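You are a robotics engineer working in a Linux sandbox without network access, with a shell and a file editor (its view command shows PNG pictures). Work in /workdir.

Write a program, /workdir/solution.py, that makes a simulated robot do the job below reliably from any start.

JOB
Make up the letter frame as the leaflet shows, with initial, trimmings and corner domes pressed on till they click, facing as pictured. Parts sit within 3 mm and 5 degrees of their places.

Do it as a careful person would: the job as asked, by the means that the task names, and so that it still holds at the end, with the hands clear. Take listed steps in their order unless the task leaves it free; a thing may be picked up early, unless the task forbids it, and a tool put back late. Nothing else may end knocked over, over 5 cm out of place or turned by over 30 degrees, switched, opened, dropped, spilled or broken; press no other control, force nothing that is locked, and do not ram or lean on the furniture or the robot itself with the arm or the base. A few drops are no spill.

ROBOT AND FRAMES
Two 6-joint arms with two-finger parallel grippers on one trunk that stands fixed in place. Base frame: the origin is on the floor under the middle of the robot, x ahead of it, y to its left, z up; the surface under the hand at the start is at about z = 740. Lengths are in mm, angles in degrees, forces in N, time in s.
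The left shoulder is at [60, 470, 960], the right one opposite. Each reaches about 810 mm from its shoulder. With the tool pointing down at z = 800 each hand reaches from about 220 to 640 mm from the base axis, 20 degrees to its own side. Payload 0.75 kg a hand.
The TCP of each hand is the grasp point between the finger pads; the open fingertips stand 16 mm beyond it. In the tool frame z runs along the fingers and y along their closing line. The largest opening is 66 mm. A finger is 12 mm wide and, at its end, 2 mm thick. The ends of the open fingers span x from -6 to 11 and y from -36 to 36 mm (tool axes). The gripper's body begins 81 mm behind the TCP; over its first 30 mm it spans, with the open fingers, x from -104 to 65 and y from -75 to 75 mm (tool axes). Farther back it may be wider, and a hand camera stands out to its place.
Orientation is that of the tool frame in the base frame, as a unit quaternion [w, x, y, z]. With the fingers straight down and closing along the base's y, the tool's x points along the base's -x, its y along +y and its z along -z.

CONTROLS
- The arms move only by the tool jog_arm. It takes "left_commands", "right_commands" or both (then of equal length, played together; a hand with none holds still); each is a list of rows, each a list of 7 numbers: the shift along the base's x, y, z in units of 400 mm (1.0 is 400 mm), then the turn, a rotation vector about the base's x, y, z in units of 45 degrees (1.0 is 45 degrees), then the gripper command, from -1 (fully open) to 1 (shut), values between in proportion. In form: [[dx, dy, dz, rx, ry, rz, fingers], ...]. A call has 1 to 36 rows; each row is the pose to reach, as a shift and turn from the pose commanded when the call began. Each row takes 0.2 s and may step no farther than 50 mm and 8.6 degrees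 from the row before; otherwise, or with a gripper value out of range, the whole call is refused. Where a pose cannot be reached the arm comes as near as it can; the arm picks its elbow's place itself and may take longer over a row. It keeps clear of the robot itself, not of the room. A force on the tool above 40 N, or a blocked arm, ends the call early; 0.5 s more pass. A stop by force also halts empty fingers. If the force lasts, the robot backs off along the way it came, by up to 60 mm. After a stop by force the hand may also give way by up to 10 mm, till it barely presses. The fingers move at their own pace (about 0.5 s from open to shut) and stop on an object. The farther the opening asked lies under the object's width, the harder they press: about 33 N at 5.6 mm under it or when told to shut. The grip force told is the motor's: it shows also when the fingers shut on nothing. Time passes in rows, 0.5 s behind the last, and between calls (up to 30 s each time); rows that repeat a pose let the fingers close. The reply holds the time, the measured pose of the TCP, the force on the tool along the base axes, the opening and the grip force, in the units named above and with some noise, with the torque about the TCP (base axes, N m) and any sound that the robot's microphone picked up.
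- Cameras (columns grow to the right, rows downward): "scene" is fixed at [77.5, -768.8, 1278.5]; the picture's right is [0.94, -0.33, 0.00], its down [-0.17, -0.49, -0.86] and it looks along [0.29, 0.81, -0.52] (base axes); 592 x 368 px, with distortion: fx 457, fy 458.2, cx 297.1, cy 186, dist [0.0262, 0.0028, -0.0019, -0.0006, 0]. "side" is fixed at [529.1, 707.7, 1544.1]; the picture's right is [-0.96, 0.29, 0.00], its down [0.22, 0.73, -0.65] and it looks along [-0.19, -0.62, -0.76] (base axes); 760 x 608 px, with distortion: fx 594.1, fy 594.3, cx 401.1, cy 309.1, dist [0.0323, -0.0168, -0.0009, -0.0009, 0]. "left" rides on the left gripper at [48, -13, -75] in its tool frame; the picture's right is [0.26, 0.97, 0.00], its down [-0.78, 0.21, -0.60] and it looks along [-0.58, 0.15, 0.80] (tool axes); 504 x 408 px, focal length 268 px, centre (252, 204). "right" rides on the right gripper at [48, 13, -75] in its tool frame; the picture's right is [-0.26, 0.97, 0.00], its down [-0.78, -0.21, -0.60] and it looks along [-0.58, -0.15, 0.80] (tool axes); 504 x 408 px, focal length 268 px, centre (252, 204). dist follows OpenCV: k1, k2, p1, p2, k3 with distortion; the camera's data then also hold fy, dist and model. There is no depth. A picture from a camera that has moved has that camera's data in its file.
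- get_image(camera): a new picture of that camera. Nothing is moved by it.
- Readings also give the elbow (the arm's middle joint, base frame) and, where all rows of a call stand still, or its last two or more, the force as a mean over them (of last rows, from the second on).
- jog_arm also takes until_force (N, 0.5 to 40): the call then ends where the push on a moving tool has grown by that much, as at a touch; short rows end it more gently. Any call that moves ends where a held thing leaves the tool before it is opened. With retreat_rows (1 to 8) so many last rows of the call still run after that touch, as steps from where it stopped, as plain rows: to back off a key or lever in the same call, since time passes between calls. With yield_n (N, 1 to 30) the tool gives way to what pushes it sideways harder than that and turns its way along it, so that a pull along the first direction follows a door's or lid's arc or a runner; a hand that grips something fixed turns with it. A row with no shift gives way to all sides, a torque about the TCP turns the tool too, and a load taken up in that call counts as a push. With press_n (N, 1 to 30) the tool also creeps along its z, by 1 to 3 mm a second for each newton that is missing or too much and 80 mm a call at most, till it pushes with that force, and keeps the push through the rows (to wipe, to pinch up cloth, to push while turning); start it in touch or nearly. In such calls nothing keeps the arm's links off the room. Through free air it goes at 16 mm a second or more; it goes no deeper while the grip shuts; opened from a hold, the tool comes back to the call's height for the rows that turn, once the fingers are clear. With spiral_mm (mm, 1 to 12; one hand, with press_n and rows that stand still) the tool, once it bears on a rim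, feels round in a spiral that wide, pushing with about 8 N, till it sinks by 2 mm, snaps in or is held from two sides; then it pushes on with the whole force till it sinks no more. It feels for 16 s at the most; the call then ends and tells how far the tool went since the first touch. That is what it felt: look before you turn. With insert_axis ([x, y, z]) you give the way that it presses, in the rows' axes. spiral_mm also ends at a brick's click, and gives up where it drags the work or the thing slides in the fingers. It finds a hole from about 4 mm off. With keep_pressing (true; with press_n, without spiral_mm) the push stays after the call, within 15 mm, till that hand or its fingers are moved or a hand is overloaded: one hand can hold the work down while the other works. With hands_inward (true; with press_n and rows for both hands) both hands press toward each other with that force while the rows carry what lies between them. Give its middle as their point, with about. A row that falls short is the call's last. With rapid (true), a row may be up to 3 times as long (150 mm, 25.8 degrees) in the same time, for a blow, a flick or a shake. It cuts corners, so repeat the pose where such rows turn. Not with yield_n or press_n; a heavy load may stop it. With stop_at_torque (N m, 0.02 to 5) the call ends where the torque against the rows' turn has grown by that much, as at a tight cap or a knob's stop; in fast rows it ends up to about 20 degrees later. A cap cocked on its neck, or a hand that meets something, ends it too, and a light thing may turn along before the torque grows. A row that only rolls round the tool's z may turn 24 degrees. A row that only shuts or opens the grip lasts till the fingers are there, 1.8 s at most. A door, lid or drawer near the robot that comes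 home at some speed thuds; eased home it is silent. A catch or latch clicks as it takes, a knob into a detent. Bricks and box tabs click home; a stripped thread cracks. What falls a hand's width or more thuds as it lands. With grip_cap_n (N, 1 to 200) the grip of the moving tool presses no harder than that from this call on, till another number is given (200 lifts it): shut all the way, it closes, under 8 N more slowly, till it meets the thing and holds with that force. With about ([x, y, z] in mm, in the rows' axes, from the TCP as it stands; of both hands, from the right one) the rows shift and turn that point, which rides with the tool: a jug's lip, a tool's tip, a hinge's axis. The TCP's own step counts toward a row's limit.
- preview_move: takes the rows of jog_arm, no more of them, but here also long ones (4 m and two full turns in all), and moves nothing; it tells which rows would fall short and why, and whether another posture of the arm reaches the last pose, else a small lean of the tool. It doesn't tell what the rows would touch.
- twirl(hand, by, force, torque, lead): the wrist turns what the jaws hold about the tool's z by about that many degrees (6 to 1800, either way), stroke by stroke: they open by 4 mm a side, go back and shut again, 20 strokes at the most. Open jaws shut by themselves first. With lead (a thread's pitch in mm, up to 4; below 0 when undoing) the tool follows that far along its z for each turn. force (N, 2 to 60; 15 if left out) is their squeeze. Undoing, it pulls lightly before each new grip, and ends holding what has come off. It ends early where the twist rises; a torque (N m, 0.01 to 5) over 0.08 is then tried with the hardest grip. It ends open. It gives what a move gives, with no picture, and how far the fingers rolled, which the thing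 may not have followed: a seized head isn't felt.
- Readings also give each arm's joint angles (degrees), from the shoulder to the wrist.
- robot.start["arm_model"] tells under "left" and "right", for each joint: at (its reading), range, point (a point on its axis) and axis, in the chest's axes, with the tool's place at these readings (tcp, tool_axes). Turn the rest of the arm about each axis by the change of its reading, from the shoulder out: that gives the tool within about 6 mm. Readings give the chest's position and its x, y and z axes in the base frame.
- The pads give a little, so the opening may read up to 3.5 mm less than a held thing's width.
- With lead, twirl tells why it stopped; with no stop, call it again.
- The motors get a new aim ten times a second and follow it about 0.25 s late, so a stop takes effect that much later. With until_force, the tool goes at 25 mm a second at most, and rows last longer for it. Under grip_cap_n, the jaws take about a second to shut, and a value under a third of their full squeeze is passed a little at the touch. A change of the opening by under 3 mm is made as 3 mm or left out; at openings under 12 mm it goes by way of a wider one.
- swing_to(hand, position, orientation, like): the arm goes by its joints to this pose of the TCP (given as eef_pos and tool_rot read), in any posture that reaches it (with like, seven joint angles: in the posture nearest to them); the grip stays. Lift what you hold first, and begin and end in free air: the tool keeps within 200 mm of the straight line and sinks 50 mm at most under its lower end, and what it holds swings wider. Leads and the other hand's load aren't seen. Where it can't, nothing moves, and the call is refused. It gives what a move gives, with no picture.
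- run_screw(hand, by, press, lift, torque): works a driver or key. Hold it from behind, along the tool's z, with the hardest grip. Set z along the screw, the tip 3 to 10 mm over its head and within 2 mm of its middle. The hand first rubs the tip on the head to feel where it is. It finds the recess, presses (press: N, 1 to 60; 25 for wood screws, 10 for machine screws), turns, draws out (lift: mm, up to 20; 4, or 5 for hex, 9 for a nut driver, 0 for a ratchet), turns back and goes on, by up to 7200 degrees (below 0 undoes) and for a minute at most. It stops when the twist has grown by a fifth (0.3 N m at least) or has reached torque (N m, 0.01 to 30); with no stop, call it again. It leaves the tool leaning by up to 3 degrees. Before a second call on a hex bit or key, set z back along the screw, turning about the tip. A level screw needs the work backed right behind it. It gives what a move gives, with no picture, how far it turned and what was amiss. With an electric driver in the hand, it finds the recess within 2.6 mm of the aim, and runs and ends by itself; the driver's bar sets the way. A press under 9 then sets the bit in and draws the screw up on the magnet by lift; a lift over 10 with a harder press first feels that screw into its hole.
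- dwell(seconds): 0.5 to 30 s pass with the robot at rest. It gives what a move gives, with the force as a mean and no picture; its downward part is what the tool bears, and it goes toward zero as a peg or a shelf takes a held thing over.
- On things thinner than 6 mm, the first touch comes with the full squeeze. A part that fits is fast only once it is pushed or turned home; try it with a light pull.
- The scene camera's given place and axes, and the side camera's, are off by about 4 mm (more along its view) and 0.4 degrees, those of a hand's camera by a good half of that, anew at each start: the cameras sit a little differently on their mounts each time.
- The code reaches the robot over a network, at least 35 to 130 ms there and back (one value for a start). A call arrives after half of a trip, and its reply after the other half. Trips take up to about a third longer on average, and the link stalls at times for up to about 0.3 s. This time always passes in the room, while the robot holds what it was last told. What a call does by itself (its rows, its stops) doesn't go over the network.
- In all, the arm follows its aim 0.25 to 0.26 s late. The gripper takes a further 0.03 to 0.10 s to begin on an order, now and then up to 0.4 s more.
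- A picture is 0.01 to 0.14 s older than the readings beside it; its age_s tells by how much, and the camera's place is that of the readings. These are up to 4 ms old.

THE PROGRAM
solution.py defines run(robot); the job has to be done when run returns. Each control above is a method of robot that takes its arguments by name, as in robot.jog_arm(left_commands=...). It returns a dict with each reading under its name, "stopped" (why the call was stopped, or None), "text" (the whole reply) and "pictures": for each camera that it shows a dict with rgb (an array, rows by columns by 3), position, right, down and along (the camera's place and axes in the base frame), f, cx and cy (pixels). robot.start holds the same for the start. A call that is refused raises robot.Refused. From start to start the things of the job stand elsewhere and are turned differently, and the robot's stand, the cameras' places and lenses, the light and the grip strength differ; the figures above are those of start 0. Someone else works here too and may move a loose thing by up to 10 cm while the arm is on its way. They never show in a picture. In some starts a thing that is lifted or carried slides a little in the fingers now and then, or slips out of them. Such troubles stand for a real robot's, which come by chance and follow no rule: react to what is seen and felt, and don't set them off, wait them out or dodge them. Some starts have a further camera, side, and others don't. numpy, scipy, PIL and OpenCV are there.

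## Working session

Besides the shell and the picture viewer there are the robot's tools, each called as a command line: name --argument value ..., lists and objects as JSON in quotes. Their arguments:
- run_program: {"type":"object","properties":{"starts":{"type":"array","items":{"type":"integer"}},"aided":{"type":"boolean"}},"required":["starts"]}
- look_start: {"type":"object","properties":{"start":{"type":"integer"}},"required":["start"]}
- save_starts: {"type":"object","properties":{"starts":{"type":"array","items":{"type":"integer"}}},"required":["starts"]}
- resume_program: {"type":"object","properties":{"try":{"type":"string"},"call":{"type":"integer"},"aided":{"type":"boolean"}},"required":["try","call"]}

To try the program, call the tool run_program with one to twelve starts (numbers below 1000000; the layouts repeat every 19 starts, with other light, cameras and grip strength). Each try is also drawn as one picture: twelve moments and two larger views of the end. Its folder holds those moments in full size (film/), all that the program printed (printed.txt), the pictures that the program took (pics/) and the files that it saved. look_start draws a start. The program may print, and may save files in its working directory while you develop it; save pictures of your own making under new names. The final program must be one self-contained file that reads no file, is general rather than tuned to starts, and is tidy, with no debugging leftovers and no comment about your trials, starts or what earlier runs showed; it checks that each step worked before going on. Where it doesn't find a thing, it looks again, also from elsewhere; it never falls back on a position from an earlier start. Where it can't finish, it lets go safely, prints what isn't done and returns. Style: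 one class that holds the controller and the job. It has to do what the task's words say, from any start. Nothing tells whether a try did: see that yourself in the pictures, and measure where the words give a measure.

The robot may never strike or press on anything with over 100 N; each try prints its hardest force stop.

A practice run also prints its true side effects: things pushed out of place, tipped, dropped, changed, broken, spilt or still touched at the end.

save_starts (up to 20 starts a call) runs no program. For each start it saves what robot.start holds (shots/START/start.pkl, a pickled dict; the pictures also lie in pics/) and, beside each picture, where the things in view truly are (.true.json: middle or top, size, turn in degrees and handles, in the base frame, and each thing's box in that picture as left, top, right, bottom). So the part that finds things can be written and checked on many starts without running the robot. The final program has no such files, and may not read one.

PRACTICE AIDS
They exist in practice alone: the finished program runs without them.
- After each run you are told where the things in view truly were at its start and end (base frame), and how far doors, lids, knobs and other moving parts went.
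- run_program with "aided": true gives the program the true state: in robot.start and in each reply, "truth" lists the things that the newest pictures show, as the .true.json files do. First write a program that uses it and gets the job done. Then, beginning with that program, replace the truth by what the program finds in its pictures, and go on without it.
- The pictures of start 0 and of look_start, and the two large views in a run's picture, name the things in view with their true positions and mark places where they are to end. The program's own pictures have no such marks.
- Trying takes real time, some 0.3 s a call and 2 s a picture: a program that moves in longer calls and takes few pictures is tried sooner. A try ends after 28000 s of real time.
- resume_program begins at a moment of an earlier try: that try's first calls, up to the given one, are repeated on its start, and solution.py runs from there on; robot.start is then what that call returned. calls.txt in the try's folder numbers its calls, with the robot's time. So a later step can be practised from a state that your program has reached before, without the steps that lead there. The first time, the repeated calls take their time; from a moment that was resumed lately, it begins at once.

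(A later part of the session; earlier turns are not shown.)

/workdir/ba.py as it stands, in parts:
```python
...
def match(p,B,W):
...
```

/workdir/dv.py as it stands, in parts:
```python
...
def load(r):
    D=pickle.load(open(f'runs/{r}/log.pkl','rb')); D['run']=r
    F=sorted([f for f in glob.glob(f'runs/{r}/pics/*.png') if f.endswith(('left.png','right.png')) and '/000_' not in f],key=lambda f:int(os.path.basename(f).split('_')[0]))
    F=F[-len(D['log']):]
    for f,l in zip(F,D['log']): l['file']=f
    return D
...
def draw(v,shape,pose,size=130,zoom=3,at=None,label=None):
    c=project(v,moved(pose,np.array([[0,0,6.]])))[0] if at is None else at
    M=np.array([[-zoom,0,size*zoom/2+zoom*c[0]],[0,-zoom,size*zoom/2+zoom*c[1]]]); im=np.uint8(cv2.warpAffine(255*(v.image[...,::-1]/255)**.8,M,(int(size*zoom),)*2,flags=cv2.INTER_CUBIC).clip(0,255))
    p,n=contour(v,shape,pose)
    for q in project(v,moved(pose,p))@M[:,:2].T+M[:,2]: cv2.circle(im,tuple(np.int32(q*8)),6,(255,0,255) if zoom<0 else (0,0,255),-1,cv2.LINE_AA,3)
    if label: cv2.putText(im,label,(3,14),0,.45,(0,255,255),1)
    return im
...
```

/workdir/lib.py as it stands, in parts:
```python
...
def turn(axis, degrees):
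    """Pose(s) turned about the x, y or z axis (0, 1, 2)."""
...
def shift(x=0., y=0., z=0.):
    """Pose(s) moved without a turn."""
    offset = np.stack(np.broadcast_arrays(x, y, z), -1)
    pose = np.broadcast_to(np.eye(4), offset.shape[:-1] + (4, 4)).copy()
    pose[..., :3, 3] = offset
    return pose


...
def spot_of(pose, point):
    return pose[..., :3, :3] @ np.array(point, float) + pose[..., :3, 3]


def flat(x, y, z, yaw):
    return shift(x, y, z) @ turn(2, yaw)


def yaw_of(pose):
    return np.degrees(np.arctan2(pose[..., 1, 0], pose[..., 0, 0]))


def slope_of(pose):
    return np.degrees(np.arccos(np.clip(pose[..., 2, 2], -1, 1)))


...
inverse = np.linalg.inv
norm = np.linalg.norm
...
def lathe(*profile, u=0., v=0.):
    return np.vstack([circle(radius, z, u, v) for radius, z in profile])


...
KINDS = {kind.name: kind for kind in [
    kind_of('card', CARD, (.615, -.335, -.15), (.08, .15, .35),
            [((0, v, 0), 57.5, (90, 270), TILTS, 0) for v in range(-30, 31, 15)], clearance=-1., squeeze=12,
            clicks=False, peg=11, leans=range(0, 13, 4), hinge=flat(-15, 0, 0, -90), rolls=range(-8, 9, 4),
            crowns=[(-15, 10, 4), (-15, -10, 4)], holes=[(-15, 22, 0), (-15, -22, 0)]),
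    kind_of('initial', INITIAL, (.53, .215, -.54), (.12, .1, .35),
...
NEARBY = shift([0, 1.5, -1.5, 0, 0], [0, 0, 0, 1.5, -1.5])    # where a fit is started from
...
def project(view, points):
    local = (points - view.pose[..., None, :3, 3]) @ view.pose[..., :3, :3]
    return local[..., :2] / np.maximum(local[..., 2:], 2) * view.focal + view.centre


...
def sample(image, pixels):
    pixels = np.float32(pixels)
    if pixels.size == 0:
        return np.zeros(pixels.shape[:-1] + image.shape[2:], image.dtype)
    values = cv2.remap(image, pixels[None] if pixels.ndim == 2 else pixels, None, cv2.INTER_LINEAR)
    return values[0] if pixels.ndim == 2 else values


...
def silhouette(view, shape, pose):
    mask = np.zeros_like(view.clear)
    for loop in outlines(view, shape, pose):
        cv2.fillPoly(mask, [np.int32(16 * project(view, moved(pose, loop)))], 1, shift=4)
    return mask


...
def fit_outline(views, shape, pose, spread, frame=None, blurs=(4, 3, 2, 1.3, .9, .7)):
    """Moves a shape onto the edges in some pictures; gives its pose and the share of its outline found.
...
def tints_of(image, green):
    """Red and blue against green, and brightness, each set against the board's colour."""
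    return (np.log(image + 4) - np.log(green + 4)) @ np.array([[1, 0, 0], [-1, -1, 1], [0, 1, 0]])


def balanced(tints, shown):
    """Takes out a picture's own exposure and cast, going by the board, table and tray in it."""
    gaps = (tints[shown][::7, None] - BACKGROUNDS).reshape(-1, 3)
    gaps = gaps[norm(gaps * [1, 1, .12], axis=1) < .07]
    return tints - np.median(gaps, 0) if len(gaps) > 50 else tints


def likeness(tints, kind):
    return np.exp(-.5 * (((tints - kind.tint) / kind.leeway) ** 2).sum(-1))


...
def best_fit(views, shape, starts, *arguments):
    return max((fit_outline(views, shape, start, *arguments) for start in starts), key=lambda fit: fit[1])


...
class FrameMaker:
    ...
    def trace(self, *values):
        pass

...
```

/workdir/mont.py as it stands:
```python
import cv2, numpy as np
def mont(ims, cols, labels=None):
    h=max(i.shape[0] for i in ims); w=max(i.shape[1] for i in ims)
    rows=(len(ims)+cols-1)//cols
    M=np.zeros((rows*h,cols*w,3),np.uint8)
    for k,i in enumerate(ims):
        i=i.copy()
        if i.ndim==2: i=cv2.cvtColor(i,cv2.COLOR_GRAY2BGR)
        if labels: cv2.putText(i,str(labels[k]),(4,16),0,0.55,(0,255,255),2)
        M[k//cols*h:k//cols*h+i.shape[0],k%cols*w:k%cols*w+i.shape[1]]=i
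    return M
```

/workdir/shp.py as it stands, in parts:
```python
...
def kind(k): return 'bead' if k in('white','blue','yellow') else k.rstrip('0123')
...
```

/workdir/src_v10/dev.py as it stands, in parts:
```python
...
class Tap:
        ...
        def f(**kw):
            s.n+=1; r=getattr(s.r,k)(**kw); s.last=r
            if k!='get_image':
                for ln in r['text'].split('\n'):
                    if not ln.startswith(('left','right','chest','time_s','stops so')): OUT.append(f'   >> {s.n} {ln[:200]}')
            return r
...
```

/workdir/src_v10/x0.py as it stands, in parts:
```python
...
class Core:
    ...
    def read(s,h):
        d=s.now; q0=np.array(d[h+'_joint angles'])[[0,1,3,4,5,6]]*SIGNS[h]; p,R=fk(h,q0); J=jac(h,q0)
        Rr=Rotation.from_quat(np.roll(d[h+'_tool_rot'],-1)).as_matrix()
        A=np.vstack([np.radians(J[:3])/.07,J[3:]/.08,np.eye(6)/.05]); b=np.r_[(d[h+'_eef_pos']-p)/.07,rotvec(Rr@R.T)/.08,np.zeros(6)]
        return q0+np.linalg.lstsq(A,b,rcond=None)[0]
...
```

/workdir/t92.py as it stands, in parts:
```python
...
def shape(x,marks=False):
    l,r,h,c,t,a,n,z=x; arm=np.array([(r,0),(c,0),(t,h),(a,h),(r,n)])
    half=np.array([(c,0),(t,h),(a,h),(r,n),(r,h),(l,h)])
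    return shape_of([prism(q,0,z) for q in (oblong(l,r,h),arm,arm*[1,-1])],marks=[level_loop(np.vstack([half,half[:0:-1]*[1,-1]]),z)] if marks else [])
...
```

View /workdir/v1.png

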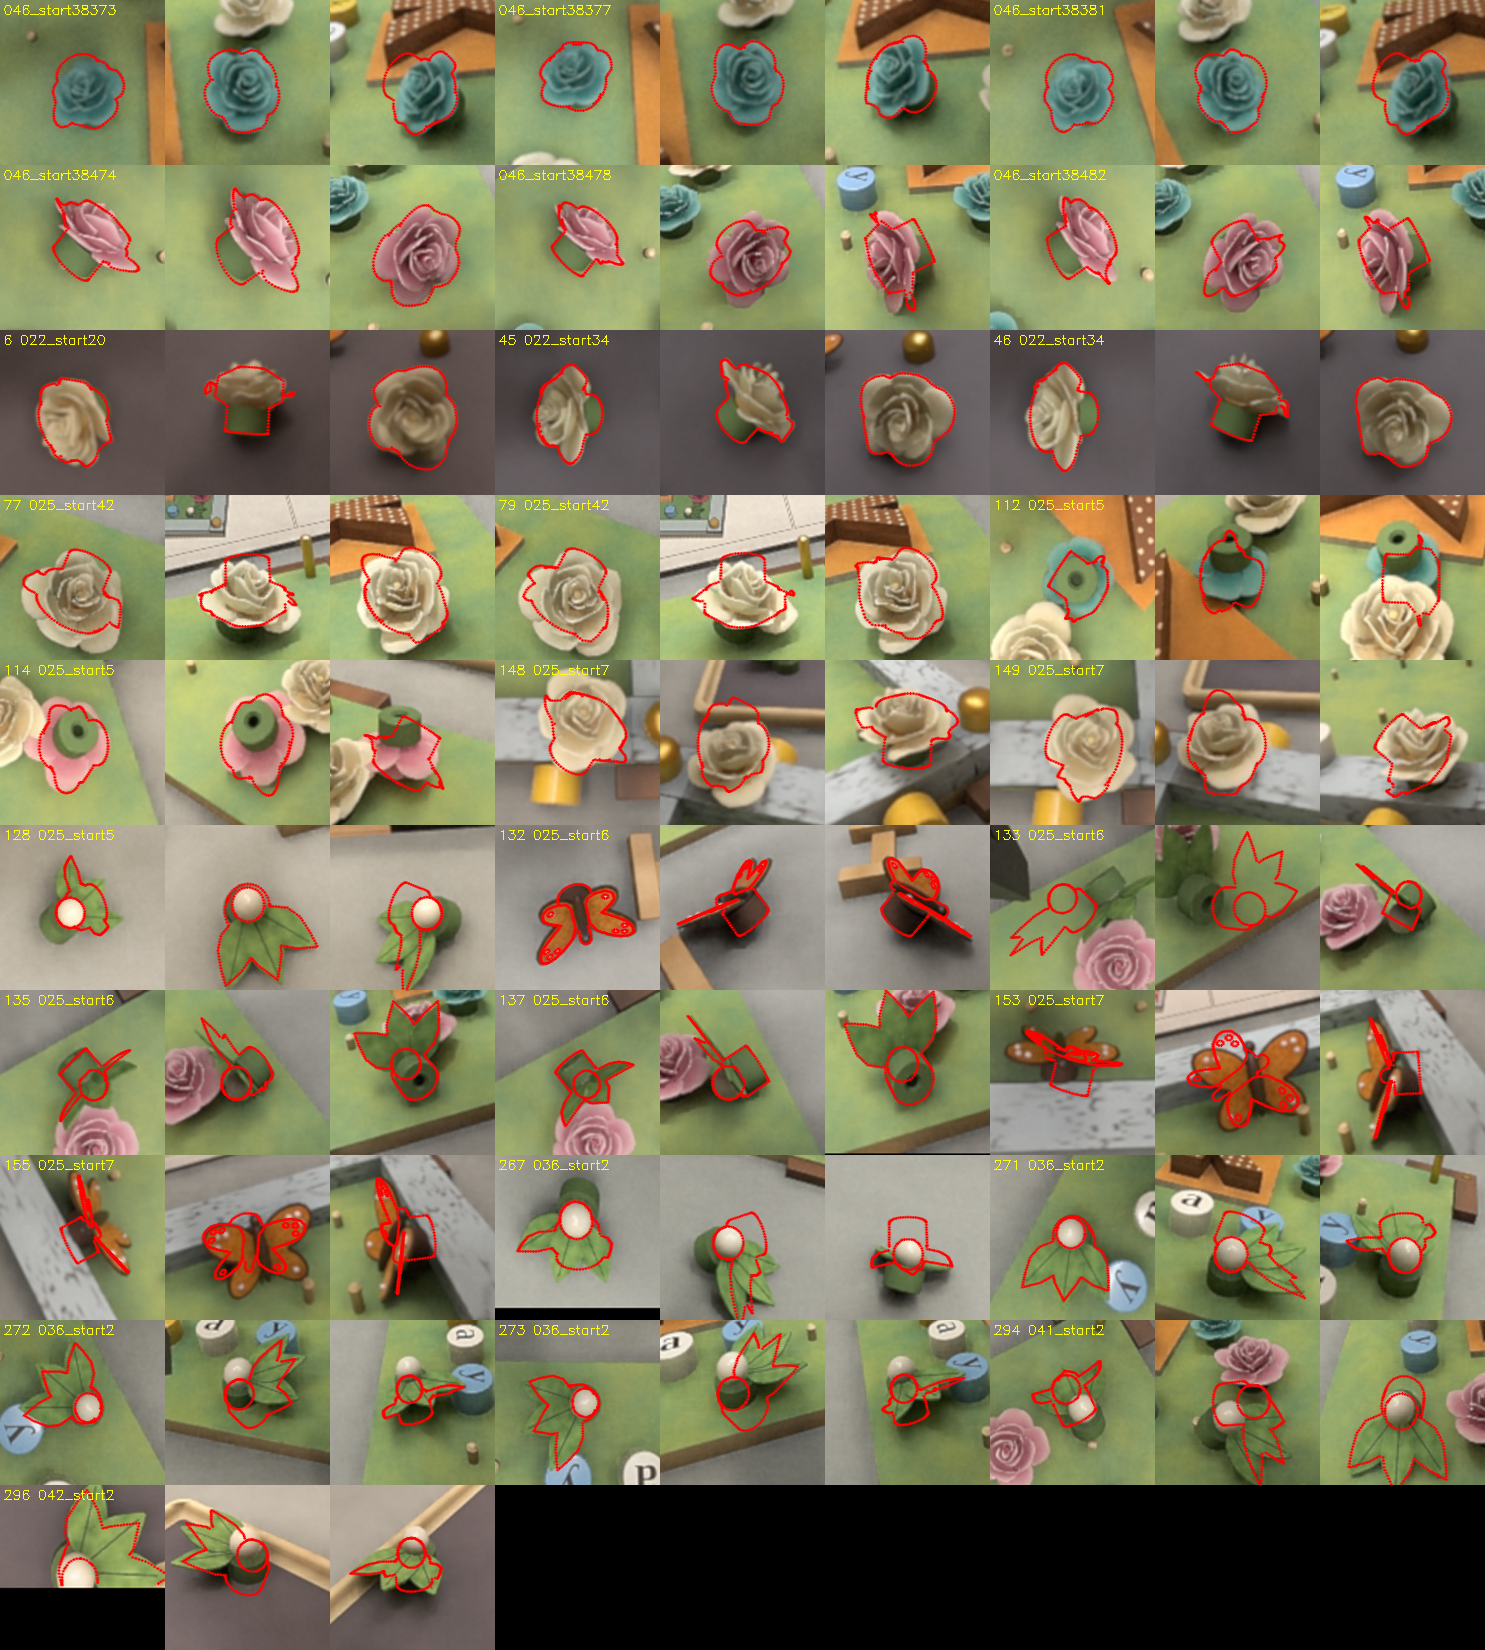

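```bash
cd /workdir; cat > t139.py <<'E'
from dv import *
from multiprocessing import Pool
C=pickle.load(open('cases.pkl','rb'))
K=int(sys.argv[1]); BODY=int(sys.argv[2]); PW=float(sys.argv[3]); ROUNDS=int(sys.argv[4])
if BODY:
    for n in ('small rose','medium rose','large rose'):
        s=KINDS[n].shape; r=norm(s.sheets[0][:,:2],axis=1).min()
        s.solids[1]=np.vstack([s.solids[1],lathe((7.5,8),(r-.5,10.5))])
def new(views,kind,pose):
    face=np.vstack(kind.shape.sheets or kind.shape.solids).mean(0); middle=shift(*face)
    likes=[np.float32(np.minimum(2*likeness(balanced(tints_of(v.image,v.green),v.clear>0),kind),1)) for v in views]
    spots=pose[:3,3]+np.array(list(product(range(-30,31,2),range(-30,31,2),range(2,25,2))))
    scales=[v.focal/norm((v.pose-pose)[:3,3]) for v in views]
    centre=spots[sum(sample(cv2.GaussianBlur(l,(0,0),kind.size/5*s),project(v,spots)) for v,l,s in zip(views,likes,scales)).argmax()]
    spread=[5,5,5]+[min(15,500/kind.size)]*3
    def rough(start):
        found,score=fit_outline(views,kind.shape,start,spread,start@middle,(4,3,2))
        cover=np.mean([l[silhouette(v,kind.shape,found)>0].sum()/(s*kind.size)**2 for v,l,s in zip(views,likes,scales)])
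        return found,score*(cover+.05)**PW
    tips=[np.eye(4)]+[turn(2,w)@turn(0,s)@turn(2,-w) for s,w in product((20,40,65,90,125,180),range(0,360,45))]
    half=shift(z=kind.corners[:,2].max()/2); ray=(views[0].pose-pose)[:3,3]
    starts=[shift(*l*ray/ray[2])@pose@half@t@inverse(half) for t in tips for l in (0,7)]
    starts+=[flat(*centre,yaw_of(pose))@t@inverse(middle) for t in tips]
    fits=sorted(map(rough,starts),key=lambda f:-f[1]); spun=[]
    for _ in range(K*ROUNDS):
        p=next(p for p,_ in fits if all(abs(p[:3,2]@o[:3,2])<.97 or norm(spot_of(p-o,face))>3 for o in spun)); spun.append(p)
        fits+=[rough(p@middle@turn(2,y)@turn(0,f)@inverse(middle)) for y in range(0,360,15) for f in (0,180)]
        fits.sort(key=lambda f:-f[1])
    F=[fit_outline(views,kind.shape,f,spread) for f,_ in fits[:8]]
    return (*max(F,key=lambda f:f[1]),F)
def one(c):
    tag,name,V,p0,s0=c; kind=KINDS[name]; t=time.time()
    pose,ag,F=new(V,kind,p0)
    st,up=best_fit(V,kind.shape,NEARBY@p0,[3,3,1.5,1,1,6])
    return ' '.join(map(str,(tag,name,'askew %.2f up %.2f slope %.0f'%(ag,up,slope_of(pose)),pose[:3,3].round(),np.array([f[1] for f in F]),'%.1fs'%(time.time()-t)))),[draw(v,kind.shape,pose,110,1.5,label=tag[:14] if v is V[0] else None) for v in V]
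cv2.setNumThreads(1)
with Pool(2) as P: R=P.map(one,C,1)
print('\n'.join(r[0] for r in R)); cv2.imwrite('v.png',mont(sum((r[1] for r in R),[]),9))
E
export OMP_NUM_THREADS=1 OPENBLAS_NUM_THREADS=1; time python3 t139.py 4 1 1 2
```

```text
046_start383736 small rose askew 0.62 up 0.33 slope 34 [439.  24. 753.] [0.62 0.62 0.44 0.45 0.44 0.45 0.4  0.41] 8.7s
046_start383776 small rose askew 0.68 up 0.30 slope 35 [439.  24. 753.] [0.68 0.68 0.68 0.68 0.5  0.49 0.5  0.48] 8.8s
046_start383816 small rose askew 0.60 up 0.30 slope 35 [439.  24. 753.] [0.6  0.6  0.6  0.6  0.59 0.6  0.44 0.44] 8.9s
046_start384744 medium rose askew 0.49 up 0.19 slope 69 [512. -10. 758.] [0.48 0.48 0.49 0.49 0.42 0.48 0.49 0.48] 9.7s
046_start384787 medium rose askew 0.53 up 0.23 slope 67 [512. -10. 756.] [0.52 0.5  0.53 0.44 0.41 0.41 0.33 0.41] 9.0s
046_start384825 medium rose askew 0.52 up 0.24 slope 66 [512. -10. 755.] [0.52 0.51 0.51 0.4  0.42 0.35 0.34 0.38] 9.3s
6 022_start20 large rose askew 0.51 up 0.22 slope 55 [ 515. -203.  750.] [0.51 0.51 0.5  0.51 0.51 0.51 0.49 0.51] 8.5s
45 022_start34 large rose askew 0.55 up 0.25 slope 56 [ 552. -267.  750.] [0.55 0.55 0.55 0.55 0.54 0.55 0.55 0.55] 8.8s
46 022_start34 large rose askew 0.59 up 0.22 slope 58 [ 552. -267.  750.] [0.59 0.59 0.59 0.59 0.59 0.59 0.59 0.59] 8.4s
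77 025_start42 large rose askew 0.60 up 0.31 slope 31 [577.  -5. 752.] [0.6 0.6 0.6 0.6 0.6 0.6 0.6 0.6] 8.7s
79 025_start42 large rose askew 0.56 up 0.34 slope 30 [577.  -5. 752.] [0.56 0.56 0.56 0.4  0.47 0.44 0.56 0.46] 9.0s
112 025_start50 small rose askew 0.69 up 0.32 slope 172 [475. -69. 767.] [0.69 0.69 0.69 0.69 0.69 0.69 0.51 0.5 ] 8.2s
114 025_start50 medium rose askew 0.70 up 0.39 slope 163 [ 471. -124.  769.] [0.69 0.7  0.7  0.7  0.7  0.7  0.7  0.7 ] 8.6s
148 025_start70 large rose askew 0.51 up 0.28 slope 1 [ 491. -129.  760.] [0.51 0.51 0.51 0.51 0.51 0.51 0.51 0.5 ] 9.4s
149 025_start70 large rose askew 0.47 up 0.26 slope 1 [ 491. -130.  760.] [0.47 0.47 0.47 0.47 0.47 0.47 0.47 0.47] 9.6s
128 025_start50 leaf sprig askew 0.79 up 0.31 slope 36 [243.  -4. 745.] [0.78 0.78 0.78 0.78 0.78 0.79 0.79 0.78] 12.1s
132 025_start68 butterfly askew 0.56 up 0.30 slope 48 [444.   2. 746.] [0.56 0.56 0.56 0.56 0.55 0.56 0.56 0.56] 26.3s
133 025_start68 leaf sprig askew 0.34 up 0.30 slope 13 [563. -72. 753.] [0.28 0.29 0.28 0.28 0.24 0.29 0.34 0.32] 13.0s
135 025_start68 leaf sprig askew 0.42 up 0.34 slope 52 [561. -74. 751.] [0.41 0.4  0.41 0.4  0.41 0.4  0.42 0.4 ] 14.0s
137 025_start68 leaf sprig askew 0.40 up 0.32 slope 45 [560. -76. 750.] [0.4  0.4  0.4  0.39 0.4  0.34 0.34 0.3 ] 13.3s
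153 025_start70 butterfly askew 0.51 up 0.29 slope 59 [507.   2. 754.] [0.5  0.51 0.49 0.33 0.32 0.36 0.33 0.33] 27.6s
155 025_start70 butterfly askew 0.50 up 0.23 slope 61 [507.   2. 754.] [0.5  0.39 0.45 0.34 0.46 0.34 0.3  0.35] 27.8s
267 036_start296 leaf sprig askew 0.67 up 0.29 slope 36 [414. -43. 746.] [0.67 0.67 0.67 0.67 0.67 0.67 0.67 0.67] 13.9s
271 036_start296 leaf sprig askew 0.68 up 0.68 slope 3 [518.  -6. 749.] [0.68 0.67 0.68 0.67 0.67 0.67 0.67 0.68] 15.0s
272 036_start296 leaf sprig askew 0.68 up 0.27 slope 3 [517.  -7. 749.] [0.68 0.43 0.42 0.68 0.39 0.4  0.4  0.46] 15.5s
273 036_start296 leaf sprig askew 0.67 up 0.66 slope 3 [517.  -7. 749.] [0.67 0.67 0.67 0.67 0.67 0.67 0.67 0.67] 14.6s
294 041_start296 leaf sprig askew 0.66 up 0.36 slope 36 [538. -49. 752.] [0.66 0.66 0.66 0.66 0.66 0.66 0.66 0.66] 15.0s
296 042_start201 leaf sprig askew 0.70 up 0.70 slope 1 [ 690. -228.  743.] [0.7 0.7 0.7 0.7 0.7 0.7 0.7 0.7] 14.9s
real	3m4.554s
user	5m51.409s
sys	0m1.216s
```

View /workdir/v.png

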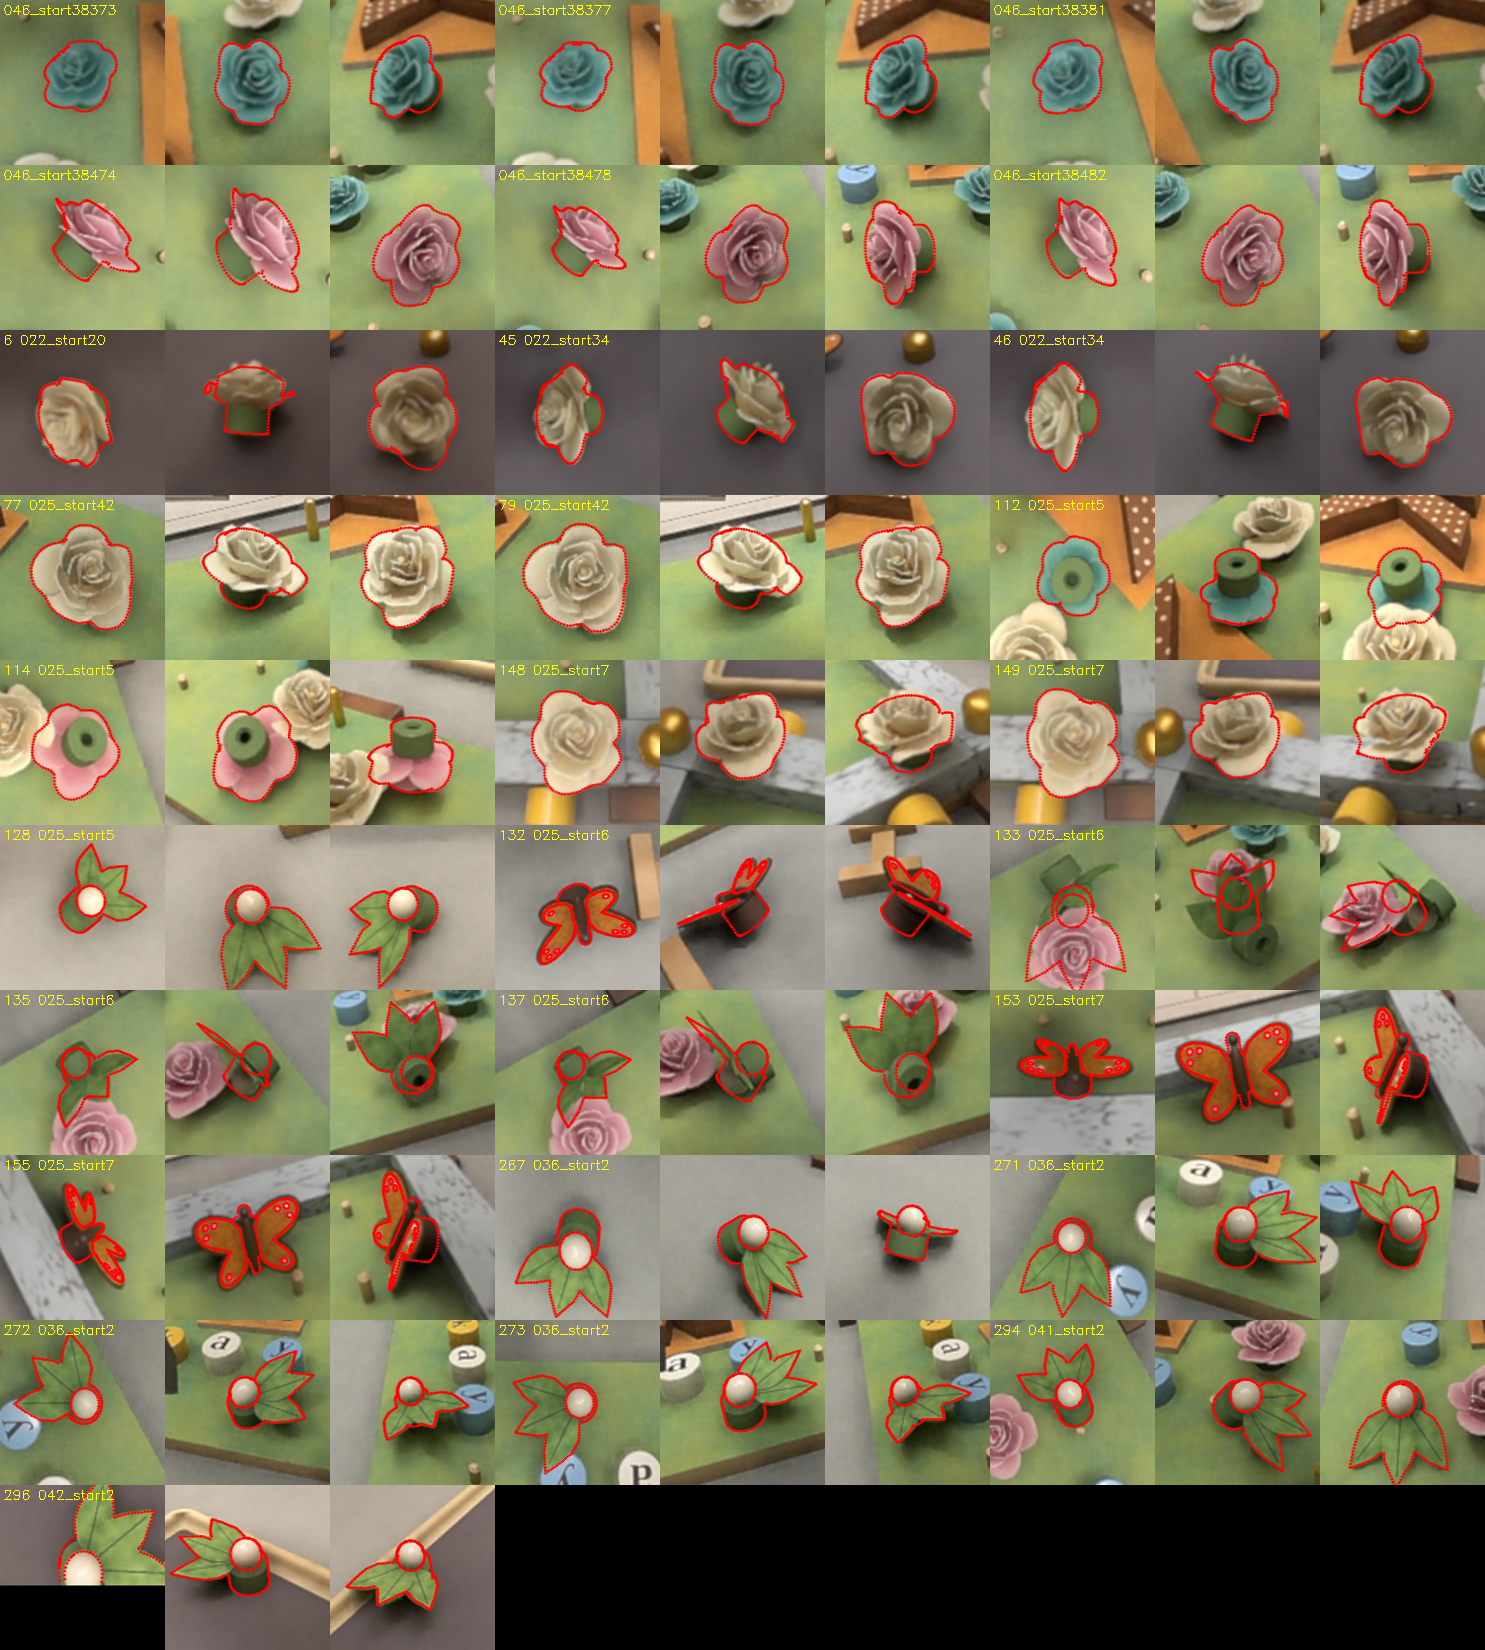

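```bash
cd /workdir; python3 - <<'E'
s=open('t139.py').read()
s=s.replace("face=np.vstack(kind.shape.sheets or kind.shape.solids).mean(0); middle=shift(*face)","FP=np.vstack(kind.shape.sheets or kind.shape.solids); face=FP.mean(0); middle=shift(*face)@turn(1,-np.degrees(np.arctan(np.polyfit(FP[:,0],FP[:,2],1)[0])))")
open('t139.py','w').write(s)
E
export OMP_NUM_THREADS=1 OPENBLAS_NUM_THREADS=1; python3 t139.py 4 0 0 2 | cut -c1-75
cat > t140.py <<'E'
import glob,re,numpy as np
from collections import Counter
felt=[];nc=[];ease=[]
for f in sorted(glob.glob('runs/03[3-9]*/trace.txt')+glob.glob('runs/04*/trace.txt')):
    L=open(f).read().split('\n'); name=''
    for i,l in enumerate(L):
        w=l.split()
        if len(w)<3: continue
        if w[1]=='=====': name=' '.join(w[2:4]).split('[')[0]
        if w[1]=='felt': felt.append((float(w[2]),f[5:18],w[0],name))
        if w[1]=='set' and w[-1]=='False' and ('rose' in name or 'bead' in name or 'dome' in name or 'butt' in name or 'sprig' in name) and float(w[-2])<5.2:
            nxt=[x for x in L[i+1:i+12] if re.match(r'\d+ (placed|unsure|hover)',x)]
            nc.append((f[5:18],w[0],name,w[-2],nxt[0][:60] if nxt else ''))
F=np.array([x[0] for x in felt]); print(len(F),np.percentile(F,[1,5,25,50,75,95,99])); print([x for x in felt if not -4<x[0]<5])
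print(len(nc)); 
for x in nc[-70:]:
    if 'placed' not in x[-1]: print(*x)
print(Counter(x[2] for x in nc if 'placed' in x[-1]))
E
python3 t140.py | cut -c1-900
```

```text
046_start383736 small rose askew 0.63 up 0.34 slope 35 [439.  24. 753.] [0.
046_start383776 small rose askew 0.69 up 0.28 slope 35 [439.  24. 753.] [0.
046_start383816 small rose askew 0.60 up 0.30 slope 35 [439.  24. 753.] [0.
046_start384744 medium rose askew 0.46 up 0.20 slope 71 [512. -10. 758.] [0
046_start384787 medium rose askew 0.44 up 0.23 slope 74 [512. -10. 757.] [0
046_start384825 medium rose askew 0.39 up 0.24 slope 93 [514. -10. 760.] [0
6 022_start20 large rose askew 0.52 up 0.22 slope 55 [ 515. -203.  750.] [0
45 022_start34 large rose askew 0.54 up 0.24 slope 56 [ 552. -267.  750.] [
46 022_start34 large rose askew 0.52 up 0.22 slope 56 [ 552. -267.  750.] [
77 025_start42 large rose askew 0.60 up 0.31 slope 30 [576.  -5. 752.] [0.6
79 025_start42 large rose askew 0.57 up 0.34 slope 30 [577.  -5. 752.] [0.5
112 025_start50 small rose askew 0.69 up 0.32 slope 172 [475. -69. 767.] [0
114 025_start50 medium rose askew 0.70 up 0.39 slope 163 [ 471. -124.  769.
148 025_start70 large rose askew 0.52 up 0.29 slope 1 [ 491. -129.  760.] [
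149 025_start70 large rose askew 0.47 up 0.25 slope 1 [ 491. -130.  760.] [
128 025_start50 leaf sprig askew 0.79 up 0.31 slope 36 [243.  -4. 745.] [0.
132 025_start68 butterfly askew 0.56 up 0.30 slope 48 [444.   2. 746.] [0.5
133 025_start68 leaf sprig askew 0.36 up 0.30 slope 18 [577. -57. 747.] [0.
135 025_start68 leaf sprig askew 0.59 up 0.34 slope 105 [563. -88. 757.] [0
137 025_start68 leaf sprig askew 0.38 up 0.32 slope 30 [561. -78. 748.] [0.
153 025_start70 butterfly askew 0.37 up 0.29 slope 77 [511.   4. 751.] [0.3
155 025_start70 butterfly askew 0.50 up 0.23 slope 61 [507.   2. 754.] [0.3
267 036_start296 leaf sprig askew 0.67 up 0.29 slope 36 [414. -43. 746.] [0
271 036_start296 leaf sprig askew 0.68 up 0.68 slope 3 [518.  -6. 749.] [0.
272 036_start296 leaf sprig askew 0.43 up 0.27 slope 37 [516. -13. 740.] [0
273 036_start296 leaf sprig askew 0.67 up 0.66 slope 3 [517.  -7. 749.] [0.
294 041_start296 leaf sprig askew 0.66 up 0.36 slope 36 [538. -49. 752.] [0
296 042_start201 leaf sprig askew 0.70 up 0.70 slope 1 [ 690. -228.  743.] 
516 [-1.421  -0.77    0.23    0.8     1.3825  2.99    7.2225]
[(-6.51, '033_start113/', '818', 'medium rose'), (34.62, '033_start125/', '1345', 'leaf sprig'), (17.21, '033_start129/', '901', 'butterfly '), (-6.6, '035_start191/', '616', 'yellow bead'), (-7.98, '035_start191/', '1256', 'white bead'), (8.07, '036_start208/', '1460', 'long moulding'), (84.19, '036_start296/', '1435', 'leaf sprig'), (-7.86, '036_start300/', '973', 'butterfly '), (6.28, '037_start288/', '48', 'corner dome'), (6.63, '037_start288/', '225', 'corner dome'), (6.18, '037_start288/', '391', 'corner dome'), (6.59, '037_start288/', '569', 'corner dome'), (6.64, '037_start288/', '738', 'corner dome'), (6.95, '037_start288/', '927', 'corner dome'), (6.96, '037_start288/',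 '1095', 'corner dome'), (6.63, '037_start288/', '1265', 'corner dome'), (6.96, '037_start288/', '1443', 'corner dome'), (6.34, '037_start288/', '1618', 'corner dome'), (6.8, '040_start288/', '103', 'corner dome'
48
036_start191/ 1451 corner dome 0.49 1455 unsure 0.49 [-0.3 0.7 -0.0] -0.00
036_start191/ 1864 corner dome 4.63 1867 hover 0.62 [0.1 -2.1] -0.08 -0.00 14.80
036_start192/ 336 yellow bead 4.88 339 hover 0.68 [0.3 0.2] -2.20 -0.00 16.90
036_start192/ 357 yellow bead 0.12 361 unsure 0.93 [-2.0 3.0 0.0] 1.00
036_start192/ 492 white bead 4.82 495 hover 0.76 [0.4 0.1] -2.56 0.00 16.90
036_start192/ 1651 corner dome 4.51 1654 hover 0.52 [-0.4 1.1] 2.32 -0.00 14.80
036_start208/ 977 medium rose 5.09 980 hover 0.56 [0.2 0.0] -1.41 -0.13 23.80
036_start288/ 1624 corner dome 4.42 1626 hover 0.38 [1.1 -4.0] -13.24 0.00 14.80
036_start291/ 571 blue bead 4.36 573 hover 0.67 [0.0 0.1] -1.49 0.00 16.80
036_start292/ 890 large rose 5.15 893 hover 0.41 [0.2 0.9] -3.17 0.13 27.80
036_start294/ 323 yellow bead 4.98 326 hover 0.65 [0.3 0.0] -1.48 -0.00 16.70
036_start294/ 401 white bead 5.11 404 hover 0.75 [-0.2 0.2] -0.26 0.00 16.70
036_start294/ 421 white bead 5.16 424 hover 0.74 [-0.2 0.2] -0.43 -0.00 16.70
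036_start294/ 517 blue bead 4.86 520 hover 0.70 [0.2 0.1] -1.43 -0.00 16.90
036_start294/ 1480 corner dome 4.69 1483 hover 0.47 [-0.2 0.1] 0.04 -0.00 15.00
036_start296/ 1539 leaf sprig 3.06 1543 unsure 0.18 [2.5 -4.1 -0.0] 0.73
036_start298/ 398 white bead 4.84 401 hover 0.66 [-0.1 0.3] -0.35 -0.00 16.90
036_start298/ 1268 corner dome 0.06 1272 unsure 0.67 [-1.0 3.4 0.0] 0.00
036_start298/ 1501 corner dome 4.94 1504 hover 0.59 [0.0 0.1] 0.43 0.00 14.80
036_start300/ 1799 corner dome 0.11 1803 unsure 0.59 [-0.3 3.9 0.0] 0.00
036_start301/ 567 large rose 4.95 570 hover 0.45 [0.3 0.4] -3.92 -0.49 27.20
038_start296/ 116 leaf sprig 2.31 120 unsure 0.53 [3.3 1.4 0.0] 2.12
039_start201/ 112 leaf sprig 1.95 116 unsure 0.52 [2.8 0.8 0.0] 1.69
040_start288/ 770 corner dome 5.19 773 hover 0.59 [0.4 2.1] -9.30 0.00 14.70
041_start296/ 118 leaf sprig 2.74 122 unsure 0.53 [2.8 0.8 0.0] 1.94
041_start296/ 270 leaf sprig 2.79 275 unsure 0.51 [2.3 1.1 0.0] 1.92
044_start296/ 60 leaf sprig 2.46 66 unsure 0.52 [3.4 0.7 0.0] 2.16
045_start296/ 64 leaf sprig 2.50 68 unsure 0.48 [4.0 1.1 0.0] -6.55
Counter({'corner dome': 15, 'white bead': 3, 'blue bead': 2})
```

```bash
cd /workdir; awk '$1>=870 && $1<=935 || ($1==">>" && $2>=870 && $2<=935)' runs/033_start129/trace.txt | cut -c1-200; echo; awk '$1>=1300 && $1<=1375 || ($1==">>" && $2>=1300 && $2<=1375)' runs/033_start125/trace.txt | cut -c1-200; sed -n '880,908p' runs/033_start129/calls.txt | cut -c1-200
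```

```text
876    push -2.1/4 -2.1/6 -1.4/2 side [1.4 0.0]
876 rise -1.23
885 between 0.56 [0.4 0.2] 0.36
888 shut 25.30 0.45 [-3.0 -0.9 5.5] 1.57
892 hover 0.70 [0.2 -0.1] -0.11 -0.06 25.20
900    push -0.1/7 12.5/8 side [2.8 -2.6]
901 felt 17.21 0.67 [1.2 0.6]
904 hover 0.68 [-0.1 0.0] 0.05 -0.11 25.70
911 at [0.7 -0.7 -1.4]
918    push 5.7/4 -0.7/6 -0.8/7 -1.8/12 -1.6/10 -1.2/6 4.7/2 side [2.4 -1.8]
918 set 0.00 0.00 4.40 9
920 hover 0.65 [-0.5 0.3] 2.01 -0.29 25.90
924 hover 0.65 [-0.4 0.3] 2.02 -0.37 25.90

1312    push 0.0/8 0.2/2 side [0.5 -0.5]
1312 rise 1.28
1321 between 0.65 [0.8 1.9] 7.29
1324 shut 13.70 0.64 [0.2 -1.2 -0.1] 1.00
1329 hover 0.66 [-0.0 -0.0] 0.17 0.18 13.70
1344    push -5.3/1 -0.1/2 9.8/1 side [2.0 -2.0]
1345 felt 34.62 0.72 [2.0 0.4]
1347 hover 0.59 [0.0 0.0] 0.13 0.27 13.70
1350 at [4.4 5.1 25.8]
1357    push -5.2/0 -2.0/0 -2.0/1 -3.2/0 -4.2/0 -4.1/2 2.6/0 side [2.5 -2.2]
1357 set 0.00 0.00 28.63 10
1360 hover 0.63 [-0.0 0.0] 0.26 -0.20 13.70
1363 at [3.5 3.9 19.9]
1369    push -4.8/-1 -3.3/1 1.3/2 -4.9/1 -5.0/1 2.6/1 side [3.0 -2.6]
1369 set 0.00 0.00 21.82 10
1372 hover 0.67 [-0.0 -0.0] 0.23 -0.36 13.70
880 1521.2 s jog_arm
881 1522.2 s jog_arm
882 1523.4 s jog_arm
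883 1524.4 s jog_arm
884 1525.5 s dwell
885 1525.5 s get_image
886 1527.9 s jog_arm
887 1529.0 s dwell
888 1529.0 s get_image
889 1531.1 s jog_arm
890 1534.8 s jog_arm
891 1535.9 s dwell
892 1536.0 s get_image
893 1537.9 s jog_arm
894 1539.5 s jog_arm
895 1540.5 s jog_arm
896 1541.6 s jog_arm
897 1542.6 s jog_arm
898 1543.6 s jog_arm
899 1544.5 s jog_arm
900 1545.5 s jog_arm
901 1547.5 s jog_arm
902 1548.6 s dwell
903 1549.7 s dwell
904 1549.8 s get_image
905 1552.0 s jog_arm
906 1553.2 s jog_arm
907 1554.1 s jog_arm
908 1555.1 s jog_arm
```

```bash
cd /workdir; awk '$1>=660 && $1<=725' runs/046_start383/calls.txt | awk '{printf "%s %s %s | ", $1,$2,$3} END{print ""}'; awk '$1>=672 && $1<=735' runs/046_start384/calls.txt | awk '{printf "%s %s %s | ", $1,$2,$3} END{print ""}'; ls runs/046_start383
```

```text
660 1155.1 s | 661 1156.1 s | 662 1157.1 s | 663 1158.1 s | 664 1159.2 s | 665 1160.2 s | 666 1161.2 s | 667 1162.8 s | 668 1165.1 s | 669 1166.2 s | 670 1166.3 s | 671 1174.2 s | 672 1177.4 s | 673 1178.6 s | 674 1178.7 s | 675 1186.8 s | 676 1193.2 s | 677 1194.4 s | 678 1194.5 s | 679 1202.6 s | 680 1209.0 s | 681 1210.2 s | 682 1210.3 s | 683 1218.4 s | 684 1224.2 s | 685 1225.3 s | 686 1225.5 s | 687 1233.3 s | 688 1236.4 s | 689 1237.5 s | 690 1237.6 s | 691 1246.1 s | 692 1248.8 s | 693 1249.9 s | 694 1250.1 s | 695 1253.7 s | 696 1254.8 s | 697 1255.0 s | 698 1258.6 s | 699 1259.7 s | 700 1259.9 s | 701 1263.3 s | 702 1264.4 s | 703 1264.6 s | 704 1270.4 s | 705 1276.1 s | 706 1277.2 s | 707 1277.3 s | 708 1279.6 s | 709 1280.7 s | 710 1280.8 s | 711 1284.8 s | 712 1286.0 s | 713 1286.1 s | 714 1289.9 s | 715 1291.1 s | 716 1291.2 s | 717 1305.0 s | 718 1308.0 s | 719 1309.1 s | 720 1309.2 s | 721 1317.3 s | 722 1323.2 s | 723 1324.3 s | 724 1324.4 s | 725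 1332.4 s | 
672 1106.4 s | 673 1107.4 s | 674 1108.4 s | 675 1109.4 s | 676 1110.4 s | 677 1111.5 s | 678 1112.9 s | 679 1115.1 s | 680 1116.2 s | 681 1116.3 s | 682 1124.2 s | 683 1125.3 s | 684 1126.4 s | 685 1127.5 s | 686 1127.6 s | 687 1133.9 s | 688 1135.0 s | 689 1135.0 s | 690 1141.3 s | 691 1142.4 s | 692 1142.5 s | 693 1144.9 s | 694 1146.0 s | 695 1146.1 s | 696 1151.4 s | 697 1152.5 s | 698 1152.5 s | 699 1160.5 s | 700 1163.1 s | 701 1164.2 s | 702 1164.3 s | 703 1172.9 s | 704 1175.9 s | 705 1177.0 s | 706 1177.1 s | 707 1181.9 s | 708 1182.7 s | 709 1183.8 s | 710 1183.9 s | 711 1187.1 s | 712 1188.2 s | 713 1188.3 s | 714 1191.3 s | 715 1192.4 s | 716 1192.5 s | 717 1199.1 s | 718 1206.0 s | 719 1207.1 s | 720 1207.2 s | 721 1211.4 s | 722 1212.4 s | 723 1212.5 s | 724 1215.7 s | 725 1216.8 s | 726 1216.9 s | 727 1220.1 s | 728 1221.2 s | 729 1221.3 s | 730 1235.5 s | 731 1236.7 s | 732 1237.8 s | 733 1237.9 s | 734 1243.9 s | 735 1245.0 s | 
calls.txt
film
film.png
pics
printed.txt
replay.pkl
solution.py
```

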